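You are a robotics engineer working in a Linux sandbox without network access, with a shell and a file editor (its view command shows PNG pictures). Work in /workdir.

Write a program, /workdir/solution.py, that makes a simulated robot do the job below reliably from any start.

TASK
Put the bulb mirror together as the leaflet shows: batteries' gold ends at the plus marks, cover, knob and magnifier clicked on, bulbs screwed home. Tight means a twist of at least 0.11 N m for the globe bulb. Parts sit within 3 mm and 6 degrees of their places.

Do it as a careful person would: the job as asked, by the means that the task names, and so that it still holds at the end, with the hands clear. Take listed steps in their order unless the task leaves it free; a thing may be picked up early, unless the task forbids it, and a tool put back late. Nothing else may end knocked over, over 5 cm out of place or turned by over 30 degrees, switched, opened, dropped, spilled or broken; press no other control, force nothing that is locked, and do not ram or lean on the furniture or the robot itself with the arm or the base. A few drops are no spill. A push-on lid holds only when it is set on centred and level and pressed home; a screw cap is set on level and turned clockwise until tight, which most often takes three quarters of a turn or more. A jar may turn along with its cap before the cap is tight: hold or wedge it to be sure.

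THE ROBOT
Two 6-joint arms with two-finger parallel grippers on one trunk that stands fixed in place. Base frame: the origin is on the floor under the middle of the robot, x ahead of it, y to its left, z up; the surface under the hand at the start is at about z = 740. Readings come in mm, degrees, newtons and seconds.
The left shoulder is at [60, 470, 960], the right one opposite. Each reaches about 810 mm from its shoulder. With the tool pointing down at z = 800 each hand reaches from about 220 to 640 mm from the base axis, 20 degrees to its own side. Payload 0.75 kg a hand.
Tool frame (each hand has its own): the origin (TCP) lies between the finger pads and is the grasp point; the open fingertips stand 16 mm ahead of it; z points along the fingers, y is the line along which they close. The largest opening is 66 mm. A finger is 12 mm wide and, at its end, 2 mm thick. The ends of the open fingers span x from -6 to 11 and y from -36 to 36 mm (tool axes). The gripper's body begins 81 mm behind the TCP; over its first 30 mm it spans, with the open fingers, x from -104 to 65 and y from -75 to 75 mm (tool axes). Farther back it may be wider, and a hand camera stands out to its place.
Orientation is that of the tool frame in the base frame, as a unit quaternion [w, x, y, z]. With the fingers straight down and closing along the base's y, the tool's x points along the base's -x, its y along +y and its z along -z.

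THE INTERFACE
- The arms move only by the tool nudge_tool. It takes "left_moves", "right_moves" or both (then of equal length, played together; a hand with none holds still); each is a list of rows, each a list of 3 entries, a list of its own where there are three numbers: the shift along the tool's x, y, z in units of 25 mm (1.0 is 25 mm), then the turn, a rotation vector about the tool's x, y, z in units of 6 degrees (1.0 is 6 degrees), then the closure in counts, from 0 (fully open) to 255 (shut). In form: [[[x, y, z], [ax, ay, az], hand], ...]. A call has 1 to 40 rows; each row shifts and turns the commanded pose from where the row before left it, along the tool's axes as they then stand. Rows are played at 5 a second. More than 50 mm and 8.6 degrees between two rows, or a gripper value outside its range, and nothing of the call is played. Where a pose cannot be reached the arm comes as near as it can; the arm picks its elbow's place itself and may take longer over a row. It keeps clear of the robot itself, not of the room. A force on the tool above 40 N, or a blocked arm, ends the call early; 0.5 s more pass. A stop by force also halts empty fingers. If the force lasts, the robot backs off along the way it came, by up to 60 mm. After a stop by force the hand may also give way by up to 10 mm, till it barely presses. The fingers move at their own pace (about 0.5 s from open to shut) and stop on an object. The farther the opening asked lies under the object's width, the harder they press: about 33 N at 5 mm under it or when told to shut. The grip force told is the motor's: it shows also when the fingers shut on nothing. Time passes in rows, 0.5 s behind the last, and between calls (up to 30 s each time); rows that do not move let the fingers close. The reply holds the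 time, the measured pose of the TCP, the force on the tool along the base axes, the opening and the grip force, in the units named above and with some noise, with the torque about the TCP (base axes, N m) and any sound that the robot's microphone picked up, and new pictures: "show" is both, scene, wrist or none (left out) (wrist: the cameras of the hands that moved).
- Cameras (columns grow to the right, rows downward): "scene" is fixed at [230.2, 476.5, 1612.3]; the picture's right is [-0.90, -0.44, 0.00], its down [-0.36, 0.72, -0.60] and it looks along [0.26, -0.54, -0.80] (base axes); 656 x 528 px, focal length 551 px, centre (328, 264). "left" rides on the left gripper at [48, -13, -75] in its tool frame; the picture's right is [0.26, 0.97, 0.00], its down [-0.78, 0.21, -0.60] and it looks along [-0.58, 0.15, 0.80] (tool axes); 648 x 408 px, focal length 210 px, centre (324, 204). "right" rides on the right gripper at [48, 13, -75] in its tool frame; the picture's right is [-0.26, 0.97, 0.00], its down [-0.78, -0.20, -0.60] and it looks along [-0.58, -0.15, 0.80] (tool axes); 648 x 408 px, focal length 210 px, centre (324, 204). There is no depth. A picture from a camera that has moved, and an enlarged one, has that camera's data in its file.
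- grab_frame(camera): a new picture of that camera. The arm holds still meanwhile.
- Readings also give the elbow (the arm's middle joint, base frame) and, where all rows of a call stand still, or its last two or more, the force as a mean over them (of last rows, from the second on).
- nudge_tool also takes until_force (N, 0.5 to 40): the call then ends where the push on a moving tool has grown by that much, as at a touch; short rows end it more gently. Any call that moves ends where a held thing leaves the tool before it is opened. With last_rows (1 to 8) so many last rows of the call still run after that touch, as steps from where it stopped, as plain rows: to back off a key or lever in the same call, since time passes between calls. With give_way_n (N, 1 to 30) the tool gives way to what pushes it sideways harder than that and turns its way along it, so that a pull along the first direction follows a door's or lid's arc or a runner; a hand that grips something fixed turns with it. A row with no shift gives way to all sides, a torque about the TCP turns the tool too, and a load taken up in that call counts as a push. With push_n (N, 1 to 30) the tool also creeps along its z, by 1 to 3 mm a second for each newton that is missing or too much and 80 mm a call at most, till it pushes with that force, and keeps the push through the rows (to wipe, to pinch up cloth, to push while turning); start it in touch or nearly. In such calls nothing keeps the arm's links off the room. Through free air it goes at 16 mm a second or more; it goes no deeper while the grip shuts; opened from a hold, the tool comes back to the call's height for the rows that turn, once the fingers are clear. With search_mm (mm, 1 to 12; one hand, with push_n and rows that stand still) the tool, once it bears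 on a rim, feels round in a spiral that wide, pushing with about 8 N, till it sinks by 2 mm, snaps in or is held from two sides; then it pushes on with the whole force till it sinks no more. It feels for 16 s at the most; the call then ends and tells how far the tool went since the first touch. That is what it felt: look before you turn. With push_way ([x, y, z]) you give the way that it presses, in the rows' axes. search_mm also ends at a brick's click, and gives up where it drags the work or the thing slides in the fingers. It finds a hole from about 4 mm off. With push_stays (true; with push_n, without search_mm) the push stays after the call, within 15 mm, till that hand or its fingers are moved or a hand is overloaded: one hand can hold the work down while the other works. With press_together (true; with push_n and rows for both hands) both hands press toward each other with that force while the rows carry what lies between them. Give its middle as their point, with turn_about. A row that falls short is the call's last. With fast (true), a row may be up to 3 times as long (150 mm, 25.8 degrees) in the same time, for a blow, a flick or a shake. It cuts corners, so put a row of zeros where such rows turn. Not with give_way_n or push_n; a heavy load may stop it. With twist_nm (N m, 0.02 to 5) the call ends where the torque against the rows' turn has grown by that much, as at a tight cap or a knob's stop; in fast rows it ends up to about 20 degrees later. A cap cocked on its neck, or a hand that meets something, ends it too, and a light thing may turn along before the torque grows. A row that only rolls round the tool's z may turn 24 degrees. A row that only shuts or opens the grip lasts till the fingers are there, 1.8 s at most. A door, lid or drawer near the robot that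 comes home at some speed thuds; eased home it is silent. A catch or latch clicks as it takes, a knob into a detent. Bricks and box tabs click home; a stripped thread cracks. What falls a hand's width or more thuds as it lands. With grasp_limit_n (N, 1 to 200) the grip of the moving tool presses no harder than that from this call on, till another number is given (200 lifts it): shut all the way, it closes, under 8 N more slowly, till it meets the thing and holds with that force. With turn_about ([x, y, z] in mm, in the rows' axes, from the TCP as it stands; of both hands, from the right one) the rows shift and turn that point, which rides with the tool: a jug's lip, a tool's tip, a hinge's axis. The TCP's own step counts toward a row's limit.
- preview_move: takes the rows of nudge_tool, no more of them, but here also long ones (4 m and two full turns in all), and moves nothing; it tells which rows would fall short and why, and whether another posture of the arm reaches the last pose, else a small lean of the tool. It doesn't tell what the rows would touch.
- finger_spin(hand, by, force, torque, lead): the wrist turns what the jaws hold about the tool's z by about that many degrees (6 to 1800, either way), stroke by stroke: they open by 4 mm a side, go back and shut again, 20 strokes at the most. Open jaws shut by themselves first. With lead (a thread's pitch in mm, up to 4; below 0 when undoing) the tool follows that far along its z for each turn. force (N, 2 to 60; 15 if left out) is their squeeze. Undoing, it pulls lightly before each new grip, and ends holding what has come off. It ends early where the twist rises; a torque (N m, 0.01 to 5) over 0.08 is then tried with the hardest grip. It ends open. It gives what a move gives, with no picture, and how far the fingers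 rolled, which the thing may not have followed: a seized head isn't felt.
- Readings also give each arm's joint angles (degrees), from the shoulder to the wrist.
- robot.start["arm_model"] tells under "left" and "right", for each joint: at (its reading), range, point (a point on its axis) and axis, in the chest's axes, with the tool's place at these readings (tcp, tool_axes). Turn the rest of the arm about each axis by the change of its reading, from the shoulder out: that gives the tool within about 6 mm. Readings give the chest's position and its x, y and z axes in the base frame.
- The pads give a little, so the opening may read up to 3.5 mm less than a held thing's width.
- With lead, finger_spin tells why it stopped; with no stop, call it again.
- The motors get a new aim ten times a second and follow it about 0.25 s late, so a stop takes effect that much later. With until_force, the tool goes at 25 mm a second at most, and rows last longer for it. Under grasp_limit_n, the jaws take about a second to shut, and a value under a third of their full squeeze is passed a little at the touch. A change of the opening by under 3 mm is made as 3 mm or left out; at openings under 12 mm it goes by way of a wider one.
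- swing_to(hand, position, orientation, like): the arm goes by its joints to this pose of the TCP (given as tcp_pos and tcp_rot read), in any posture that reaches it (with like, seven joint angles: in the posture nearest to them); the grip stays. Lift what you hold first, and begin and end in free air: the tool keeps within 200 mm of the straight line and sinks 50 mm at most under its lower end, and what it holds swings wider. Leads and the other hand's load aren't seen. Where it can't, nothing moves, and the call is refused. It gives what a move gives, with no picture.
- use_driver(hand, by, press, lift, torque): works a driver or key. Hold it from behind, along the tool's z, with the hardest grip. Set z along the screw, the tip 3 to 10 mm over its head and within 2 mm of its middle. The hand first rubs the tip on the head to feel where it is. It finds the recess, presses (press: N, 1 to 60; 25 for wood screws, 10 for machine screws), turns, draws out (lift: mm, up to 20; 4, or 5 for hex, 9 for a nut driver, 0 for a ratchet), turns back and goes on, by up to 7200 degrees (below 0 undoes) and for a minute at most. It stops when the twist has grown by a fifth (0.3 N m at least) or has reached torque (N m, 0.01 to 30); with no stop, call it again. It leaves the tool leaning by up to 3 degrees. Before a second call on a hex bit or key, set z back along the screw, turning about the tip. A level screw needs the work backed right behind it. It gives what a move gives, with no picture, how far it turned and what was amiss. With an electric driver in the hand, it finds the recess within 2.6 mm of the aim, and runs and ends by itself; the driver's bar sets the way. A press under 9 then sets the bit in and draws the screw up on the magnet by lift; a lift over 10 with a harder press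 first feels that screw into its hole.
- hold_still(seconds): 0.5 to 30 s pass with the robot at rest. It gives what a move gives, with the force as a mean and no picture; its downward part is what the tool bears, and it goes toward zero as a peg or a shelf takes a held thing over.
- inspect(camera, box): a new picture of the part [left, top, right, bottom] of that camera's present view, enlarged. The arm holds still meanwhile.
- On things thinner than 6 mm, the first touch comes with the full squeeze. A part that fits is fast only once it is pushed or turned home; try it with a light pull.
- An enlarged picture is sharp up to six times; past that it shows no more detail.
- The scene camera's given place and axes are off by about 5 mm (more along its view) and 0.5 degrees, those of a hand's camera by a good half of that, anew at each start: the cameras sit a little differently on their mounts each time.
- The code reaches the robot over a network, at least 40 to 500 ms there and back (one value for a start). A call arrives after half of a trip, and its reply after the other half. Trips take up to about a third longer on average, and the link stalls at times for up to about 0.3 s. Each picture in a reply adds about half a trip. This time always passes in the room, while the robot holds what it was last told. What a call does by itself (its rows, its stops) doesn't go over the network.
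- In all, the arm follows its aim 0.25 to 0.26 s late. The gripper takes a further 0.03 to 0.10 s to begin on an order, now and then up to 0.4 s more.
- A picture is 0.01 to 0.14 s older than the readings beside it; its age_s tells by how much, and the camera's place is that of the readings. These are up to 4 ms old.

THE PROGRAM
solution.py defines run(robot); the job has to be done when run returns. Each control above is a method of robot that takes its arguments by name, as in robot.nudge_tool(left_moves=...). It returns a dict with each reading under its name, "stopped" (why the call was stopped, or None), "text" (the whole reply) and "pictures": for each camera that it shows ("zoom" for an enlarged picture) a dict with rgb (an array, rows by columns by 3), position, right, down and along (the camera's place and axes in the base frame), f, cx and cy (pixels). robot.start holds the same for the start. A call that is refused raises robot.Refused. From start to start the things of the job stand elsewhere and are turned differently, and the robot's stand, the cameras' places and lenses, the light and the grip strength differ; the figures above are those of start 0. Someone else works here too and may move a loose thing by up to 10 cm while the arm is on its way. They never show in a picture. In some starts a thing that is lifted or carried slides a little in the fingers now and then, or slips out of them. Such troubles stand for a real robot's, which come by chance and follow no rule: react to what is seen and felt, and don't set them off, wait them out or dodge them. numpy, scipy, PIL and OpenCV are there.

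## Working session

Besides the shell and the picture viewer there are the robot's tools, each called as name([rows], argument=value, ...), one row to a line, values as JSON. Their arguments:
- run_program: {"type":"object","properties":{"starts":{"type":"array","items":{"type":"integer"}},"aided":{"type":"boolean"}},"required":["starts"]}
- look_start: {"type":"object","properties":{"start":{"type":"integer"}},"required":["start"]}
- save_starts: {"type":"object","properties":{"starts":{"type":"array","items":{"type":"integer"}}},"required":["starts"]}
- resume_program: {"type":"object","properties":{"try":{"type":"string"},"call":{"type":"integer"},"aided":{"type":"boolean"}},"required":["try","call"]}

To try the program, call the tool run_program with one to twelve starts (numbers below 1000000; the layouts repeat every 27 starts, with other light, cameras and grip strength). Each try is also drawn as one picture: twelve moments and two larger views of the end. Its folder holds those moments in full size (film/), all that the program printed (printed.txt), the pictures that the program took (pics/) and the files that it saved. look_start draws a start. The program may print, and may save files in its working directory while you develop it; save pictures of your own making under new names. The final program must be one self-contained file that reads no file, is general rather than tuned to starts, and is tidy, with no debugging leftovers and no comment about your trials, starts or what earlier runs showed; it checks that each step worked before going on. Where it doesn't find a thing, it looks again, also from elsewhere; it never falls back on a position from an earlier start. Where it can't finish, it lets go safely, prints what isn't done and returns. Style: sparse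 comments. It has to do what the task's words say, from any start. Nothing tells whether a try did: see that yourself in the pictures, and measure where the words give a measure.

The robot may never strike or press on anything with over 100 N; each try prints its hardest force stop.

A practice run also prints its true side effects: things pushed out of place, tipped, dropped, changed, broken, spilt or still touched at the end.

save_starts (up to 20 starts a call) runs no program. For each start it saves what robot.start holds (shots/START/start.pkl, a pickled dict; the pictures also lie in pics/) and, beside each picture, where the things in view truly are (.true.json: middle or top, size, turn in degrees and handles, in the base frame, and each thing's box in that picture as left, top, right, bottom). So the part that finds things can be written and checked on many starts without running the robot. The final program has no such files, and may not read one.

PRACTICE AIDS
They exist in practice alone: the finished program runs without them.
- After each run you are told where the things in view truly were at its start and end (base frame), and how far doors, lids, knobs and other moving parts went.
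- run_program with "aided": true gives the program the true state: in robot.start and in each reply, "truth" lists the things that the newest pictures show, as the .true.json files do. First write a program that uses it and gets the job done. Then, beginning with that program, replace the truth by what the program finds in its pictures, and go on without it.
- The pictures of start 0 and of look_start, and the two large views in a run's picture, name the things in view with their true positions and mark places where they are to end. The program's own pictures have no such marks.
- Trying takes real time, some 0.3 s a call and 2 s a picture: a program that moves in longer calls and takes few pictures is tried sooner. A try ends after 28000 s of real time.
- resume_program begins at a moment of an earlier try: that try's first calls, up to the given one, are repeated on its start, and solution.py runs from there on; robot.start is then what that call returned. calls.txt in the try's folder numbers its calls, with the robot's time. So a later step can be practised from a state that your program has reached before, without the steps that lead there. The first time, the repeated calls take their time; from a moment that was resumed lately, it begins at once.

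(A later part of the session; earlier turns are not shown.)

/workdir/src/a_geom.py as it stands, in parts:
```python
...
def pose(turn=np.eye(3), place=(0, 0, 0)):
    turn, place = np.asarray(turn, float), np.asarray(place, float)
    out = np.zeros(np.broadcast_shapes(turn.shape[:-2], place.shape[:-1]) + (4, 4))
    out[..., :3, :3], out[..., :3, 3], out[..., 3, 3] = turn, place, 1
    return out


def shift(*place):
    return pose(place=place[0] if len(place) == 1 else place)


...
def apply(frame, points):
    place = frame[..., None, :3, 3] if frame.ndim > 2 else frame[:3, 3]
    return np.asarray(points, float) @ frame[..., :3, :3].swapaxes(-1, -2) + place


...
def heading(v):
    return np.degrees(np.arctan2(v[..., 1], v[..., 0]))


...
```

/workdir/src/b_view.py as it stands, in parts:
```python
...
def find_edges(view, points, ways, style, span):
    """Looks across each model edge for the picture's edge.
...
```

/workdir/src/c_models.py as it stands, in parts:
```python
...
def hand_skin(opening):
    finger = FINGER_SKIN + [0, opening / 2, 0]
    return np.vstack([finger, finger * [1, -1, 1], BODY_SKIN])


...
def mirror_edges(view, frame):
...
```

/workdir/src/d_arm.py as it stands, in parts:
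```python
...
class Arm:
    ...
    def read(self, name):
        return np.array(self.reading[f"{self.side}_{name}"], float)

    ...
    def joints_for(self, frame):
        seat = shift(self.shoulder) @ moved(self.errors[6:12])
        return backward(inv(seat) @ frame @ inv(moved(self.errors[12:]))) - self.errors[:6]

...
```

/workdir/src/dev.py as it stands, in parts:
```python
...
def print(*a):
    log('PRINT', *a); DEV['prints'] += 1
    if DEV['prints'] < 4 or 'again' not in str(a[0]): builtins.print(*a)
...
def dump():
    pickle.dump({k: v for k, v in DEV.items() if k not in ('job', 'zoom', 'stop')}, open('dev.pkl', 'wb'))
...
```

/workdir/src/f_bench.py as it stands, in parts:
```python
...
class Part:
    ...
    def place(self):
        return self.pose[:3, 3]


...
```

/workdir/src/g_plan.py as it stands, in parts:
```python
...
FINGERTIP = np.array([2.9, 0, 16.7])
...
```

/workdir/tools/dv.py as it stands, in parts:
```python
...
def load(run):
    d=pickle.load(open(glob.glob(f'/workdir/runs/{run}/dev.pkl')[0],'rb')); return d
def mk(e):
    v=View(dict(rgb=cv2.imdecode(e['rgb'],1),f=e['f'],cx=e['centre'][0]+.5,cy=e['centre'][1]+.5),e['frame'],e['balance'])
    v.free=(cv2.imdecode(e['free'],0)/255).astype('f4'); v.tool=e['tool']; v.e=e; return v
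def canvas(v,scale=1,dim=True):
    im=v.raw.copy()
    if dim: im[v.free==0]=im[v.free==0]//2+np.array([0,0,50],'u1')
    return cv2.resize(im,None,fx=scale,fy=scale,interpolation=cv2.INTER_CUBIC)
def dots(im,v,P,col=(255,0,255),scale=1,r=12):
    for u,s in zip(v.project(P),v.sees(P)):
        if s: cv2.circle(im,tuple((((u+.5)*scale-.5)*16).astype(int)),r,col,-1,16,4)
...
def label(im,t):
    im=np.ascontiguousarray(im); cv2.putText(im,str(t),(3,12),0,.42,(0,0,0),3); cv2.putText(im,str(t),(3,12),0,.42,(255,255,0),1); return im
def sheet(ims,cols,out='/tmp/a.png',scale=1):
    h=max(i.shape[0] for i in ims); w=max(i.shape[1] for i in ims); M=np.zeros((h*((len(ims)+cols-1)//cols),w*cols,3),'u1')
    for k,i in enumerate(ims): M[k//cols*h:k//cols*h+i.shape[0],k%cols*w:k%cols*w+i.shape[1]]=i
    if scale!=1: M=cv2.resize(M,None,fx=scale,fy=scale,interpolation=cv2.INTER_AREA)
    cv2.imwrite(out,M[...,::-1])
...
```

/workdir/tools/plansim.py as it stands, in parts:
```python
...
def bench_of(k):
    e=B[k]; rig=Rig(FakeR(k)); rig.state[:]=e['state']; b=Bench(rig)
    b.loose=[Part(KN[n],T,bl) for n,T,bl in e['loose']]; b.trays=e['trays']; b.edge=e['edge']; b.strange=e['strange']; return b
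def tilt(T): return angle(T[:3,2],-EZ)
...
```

```bash
cd /workdir
cat > /tmp/t.py <<'E'
exec(open('/workdir/tools/plansim.py').read().split("if __name__")[0])
def tubdist(P):
    wall=372-12*np.clip((P[...,2]-740)/90,0,1)
    d=np.stack([wall-P[...,1],P[...,2]-831,566-P[...,0]],-1)
    return np.where((d>0).any(-1),norm(np.maximum(d,0),axis=-1),d.max(-1))
R=Rotation.random(700000,random_state=1).as_matrix(); R=R[(R[:,2,2]<-.4)&(R[:,0,2]>0.2)]
def best(tag,F,op,extra=None):
    q=arm.joints_for(F); ok=(q[:,2]<163)&(q[:,1]<80)&(abs(q[:,5])<170)&(abs(q[:,3])<110)&(q[:,4]>10)
    if extra is not None: ok&=extra
    F=F[ok]; q=q[ok]
    P=apply(F.astype('f4'),hand_skin(op)).astype('f4'); t=tubdist(P).min(1); z=P[...,2].min(1)-740
    i=np.argmax(np.where(z>3,t,-99)); print('  ',tag,'clear %.1f'%t[i],'z %.1f'%z[i],'tilt %.0f az %.0f bank %.0f'%(tilt(F[i]),heading(F[i][:3,2]),np.degrees(np.arcsin(F[i][2,1]))),'xup %.2f'%F[i][2,0],'q',q[i].round(), 'pt',hand_skin(op)[tubdist(P[i]).argmin()].round())
for k in (1,16):
    b=bench_of(k); arm=b.rig.left
    part=[p for p in b.loose if p.place[0]>640 and p.place[1]>200][0]; c=part.place
    print(k,c); s=np.sign(R[:,1,1])[:,None]; free=abs(R[:,:,1]@part.pose[:3,2])<.7
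    for depth in (11,13):
      best(f'centred 47 d{depth}',pose(R,c)@shift(-2.6,0,-depth),47,free)
      best(f'off-centre d{depth}',pose(R,c-s*R[:,:,1]*9.5)@shift(-2.6,0,-depth),66,free)
    for up,side in ((8,21),(12,19)):
      tip=c+[0,side,up]
      best(f'open rake {up}',pose(R,tip-s*R[:,:,1]*33)@shift(-FINGERTIP),66)
      best(f'shut rake {up}',pose(R,tip)@shift(-FINGERTIP),0)
    best('top',pose(R,c+[0,0,19])@shift(-FINGERTIP),0)
    cap=apply(part.pose,(0,0,-28))
    best('cap centred',pose(R,cap)@shift(-2.6,0,-13),26,free)
    best('cap off',pose(R,cap-s*R[:,:,1]*20)@shift(-2.6,0,-13),66,free)
E
python /tmp/t.py
```

```text
1 [764.54 324.85 758.96]
   centred 47 d11 clear -13.0 z 4.4 tilt 48 az 6 bank 16 xup -0.70 q [-17.  80. 147.  41.  28. -30.] pt [ 32.  52. -50.]
   off-centre d11 clear -16.3 z 3.0 tilt 60 az 8 bank -3 xup -0.86 q [-19.  80. 141.  82.  25. -97.] pt [  0.  76. -73.]
   centred 47 d13 clear -10.3 z 3.0 tilt 53 az 9 bank 22 xup -0.71 q [-18.  79. 143.  59.  27. -44.] pt [ 32.  52. -50.]
   off-centre d13 clear -15.4 z 3.9 tilt 48 az 3 bank 11 xup -0.71 q [-17.  79. 147.  37.  27. -32.] pt [ 21.  63. -73.]
   open rake 8 clear 6.4 z 23.4 tilt 61 az 19 bank -57 xup -0.24 q [ -19.   80.  147.   73.   35. -162.] pt [-28.  61. -50.]
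   shut rake 8 clear 2.4 z 23.6 tilt 50 az 19 bank -46 xup -0.26 q [ -18.   80.  148.   53.   38. -141.] pt [-28.  28. -50.]
   open rake 12 clear 10.3 z 27.5 tilt 63 az 20 bank -60 xup -0.21 q [ -20.   80.  147.   76.   37. -168.] pt [-28.  39. -50.]
   shut rake 12 clear 4.6 z 23.0 tilt 54 az 21 bank -46 xup -0.36 q [ -19.   80.  148.   60.   39. -143.] pt [-28.  28. -50.]
   top clear 18.8 z 29.8 tilt 54 az 20 bank -44 xup -0.42 q [ -21.   80.  148.   60.   39. -137.] pt [-28.  28. -50.]
   cap centred clear -15.7 z 3.6 tilt 51 az 23 bank -1 xup -0.78 q [-21.  79. 143.  61.  39. -86.] pt [  0.  76. -73.]
   cap off clear -8.2 z 3.6 tilt 49 az 16 bank -1 xup -0.76 q [-21.  79. 145.  54.  35. -75.] pt [  0.  76. -73.]
16 [724.86 312.96 758.81]
   centred 47 d11 clear 4.7 z 3.3 tilt 36 az 21 bank -19 xup 0.49 q [-21.  80. 152.  34.  50. 158.] pt [-21. -63. -73.]
   off-centre d11 clear -4.9 z 4.1 tilt 32 az 3 bank 9 xup -0.50 q [-18.  78. 151.  18.  46. -10.] pt [ 32.  61. -50.]
   centred 47 d13 clear 13.7 z 3.2 tilt 28 az -4 bank -28 xup -0.02 q [ -15.   79.  154.    9.   50. -101.] pt [-48.  24. -96.]
   off-centre d13 clear -0.8 z 4.1 tilt 32 az 11 bank -12 xup 0.49 q [-19.  79. 152.  23.  48. 164.] pt [-28. -61. -50.]
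   open rake 8 clear 29.1 z 22.8 tilt 59 az 31 bank -51 xup -0.38 q [ -25.   80.  148.   70.   51. -156.] pt [-28.  61. -50.]
   shut rake 8 clear 25.4 z 22.6 tilt 53 az 34 bank -38 xup -0.51 q [ -24.   80.  146.   62.   53. -140.] pt [-28.  28. -50.]
   open rake 12 clear 30.6 z 26.7 tilt 62 az 30 bank -53 xup -0.38 q [ -25.   79.  146.   74.   51. -160.] pt [-28.  61. -50.]
   shut rake 12 clear 28.8 z 19.1 tilt 58 az 34 bank -40 xup -0.56 q [ -26.   80.  144.   71.   53. -147.] pt [-28.  28. -50.]
   top clear 43.7 z 33.7 tilt 52 az 33 bank -39 xup -0.48 q [ -26.   80.  150.   59.   55. -139.] pt [-28.  28. -50.]
   cap centred clear -23.7 z 3.3 tilt 24 az -6 bank 5 xup -0.40 q [-13.  78. 152.   6.  52.   6.] pt [ 32.  41. -50.]
   cap off clear -24.7 z 3.1 tilt 25 az -12 bank 2 xup -0.43 q [-14.  76. 148.   3.  48.   3.] pt [ 32.  61. -50.]
```

```bash
cd /workdir && cat > /tmp/t.py <<'E'
exec(open('/workdir/tools/dv.py').read())
V=[]
for k in (0,2,5,6,7,9,10,11,12):
    d=load(f'020_start{k}')
    for e in d['views']:
        if e['tag']=='mirror' and e['side']!='scene': V.append((k,e))
print(len(V), np.histogram([e['share'] for k,e in V],[0,.4,.5,.6,.65,.72,.8,.9,1])[0])
low=[(k,e) for k,e in V if e['share']<.76]
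pickle.dump(low+V[::12],open('/workdir/tools/mirrorviews.pkl','wb'))
ims=[]; seen=set()
for k,e in low:
    if (k,e['n']//60) in seen: continue
    seen.add((k,e['n']//60))
    v=mk(e); v.frame=e['frame0']; im=canvas(v)
    for P,W,st in mirror_edges(v,e['fit']):
        if len(P):
            f,o,g,s=find_edges(v,P,W,st,2); dots(im,v,P[g],(0,200,0),r=20); dots(im,v,P[~g],(255,0,255),r=20)
    ims.append(label(im,f"{k} n{e['n']} {e['act']} {e['share']:.2f}"))
print(len(ims)); sheet(ims[:9],3,scale=.8)
E
python /tmp/t.py; python tools/ins.py 020 knob magnifier cover | cut -c1-200 | head -40
```

```text
521 [  6   0   3  25  52  74 196 165]
38
knob
  0/145R e94 t18 m0.6 0.1>-0.6 -0.6>-2.1 |P 8 SNAP 14
  3/188R e126 t2 m0.9 -3.5>-6.5 -6.4>-6.7 |P 8 14 19 stop 24 !t where it was |P 8 14 19 stop 24 !t where it was |P 8 14 19 stop 24 !t where it was |P 8 14 19 2
  4/189R e117 t26 m0.7 0.6>0.2 0.2>0.1 |P SNAP 8
  6/147R e80 t2 m0.1 1.0>0.3 0.3>0.1 |P 8 SNAP 14
  7/175R e78 t10 m0.2 1.0>0.7 0.7>0.7 |P 8 14 19 SNAP 24
  8/195R e114 t2 m1.7 0.7>0.0 0.0>-0.8 |P 8 SNAP 14
  9/164R e107 t9 m2.3 5.6>2.7 2.7>0.0 |P 8 14 SNAP 19
  10/185R e88 t10 m0.4 6.2>3.7 3.7>1.1 |P 8 14 19 24 ! did not click |P 8 14 SNAP 19
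  11/171R e114 t7 m0.6 5.9>1.0 SNAP 1.1>-1.2 |P
  12/299R e105 t13 m0.5 -0.1>-0.5 -0.5>-0.6 |P 8 14 19 24 ! did not click |P 8 14 19 24
magnifier
  0/184R e106 t4 m0.4 0.8>0.4 0.5>-0.4 |P 8 14 SNAP 19
  4/218R e117 t3 m0.3 1.3>1.0 SNAP 1.0>-0.1 |P
  6/183R e110 t5 m0.1 0.9>0.3 0.3>-1.3 |P 8 SNAP 14
  7/245R e111 t3 m0.8 1.0>0.5 0.5>-0.1 SNAP |P
  8/231R e124 t5 m0.5 1.0>0.7 0.7>0.5 |P 8 SNAP 14
  9/201R e118 t10 m0.4 7.6>1.4 1.3>0.4 |P SNAP 8
  10/228R e121 t1 m0.5 0.6>0.4 0.4>0.0 |P 8 SNAP 14
  11/198R e125 t1 m0.5 1.3>1.0 1.0>0.0 |P 8 14 19 SNAP 24
  12/343R e120 t0 m1.4 0.1>-0.5 -0.5>-1.1 |P 8 SNAP 14
cover
  0/119L e131 t12 m0.6 -0.2>-0.3 -0.4>-0.7 SNAP |P
  2/158L e126 t4 m0.6 3.5>3.1 3.1>2.4 |P 8 14 19 24 ! did not click |P 8 14 19 24 ! did not click |P 8 14 19 24 ! did not click |P 8 14 19 24 ! did not click |
  3/132L e133 t19 m0.3 1.0>-0.2 -0.2>-1.1 |P SNAP 8
  4/158R e97 t27 m0.3 0.9>0.5 0.5>0.1 |P SNAP 8
  6/123L e126 t12 m0.6 SNAP 0.3>-1.0 |P
  7/145L e122 t8 m0.7 1.0>0.6 SNAP 0.6>-0.6 |P
  8/162R e61 t40 m0.2 1.1>0.3 0.3>0.3 |P 8 14 19 SNAP 24
  9/136L e122 t12 m0.9 SNAP 0.7>-0.3 |P
  10/158L e131 t16 m1.3 SNAP 0.7>-0.5 |P
  11/140R e77 t19 m0.4 0.8>0.6 0.6>0.3 |P 8 14 SNAP 19
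  12/265R e76 t15 m0.8 0.1>0.0 0.1>-0.2 |P 8 14 19 SNAP 24
```

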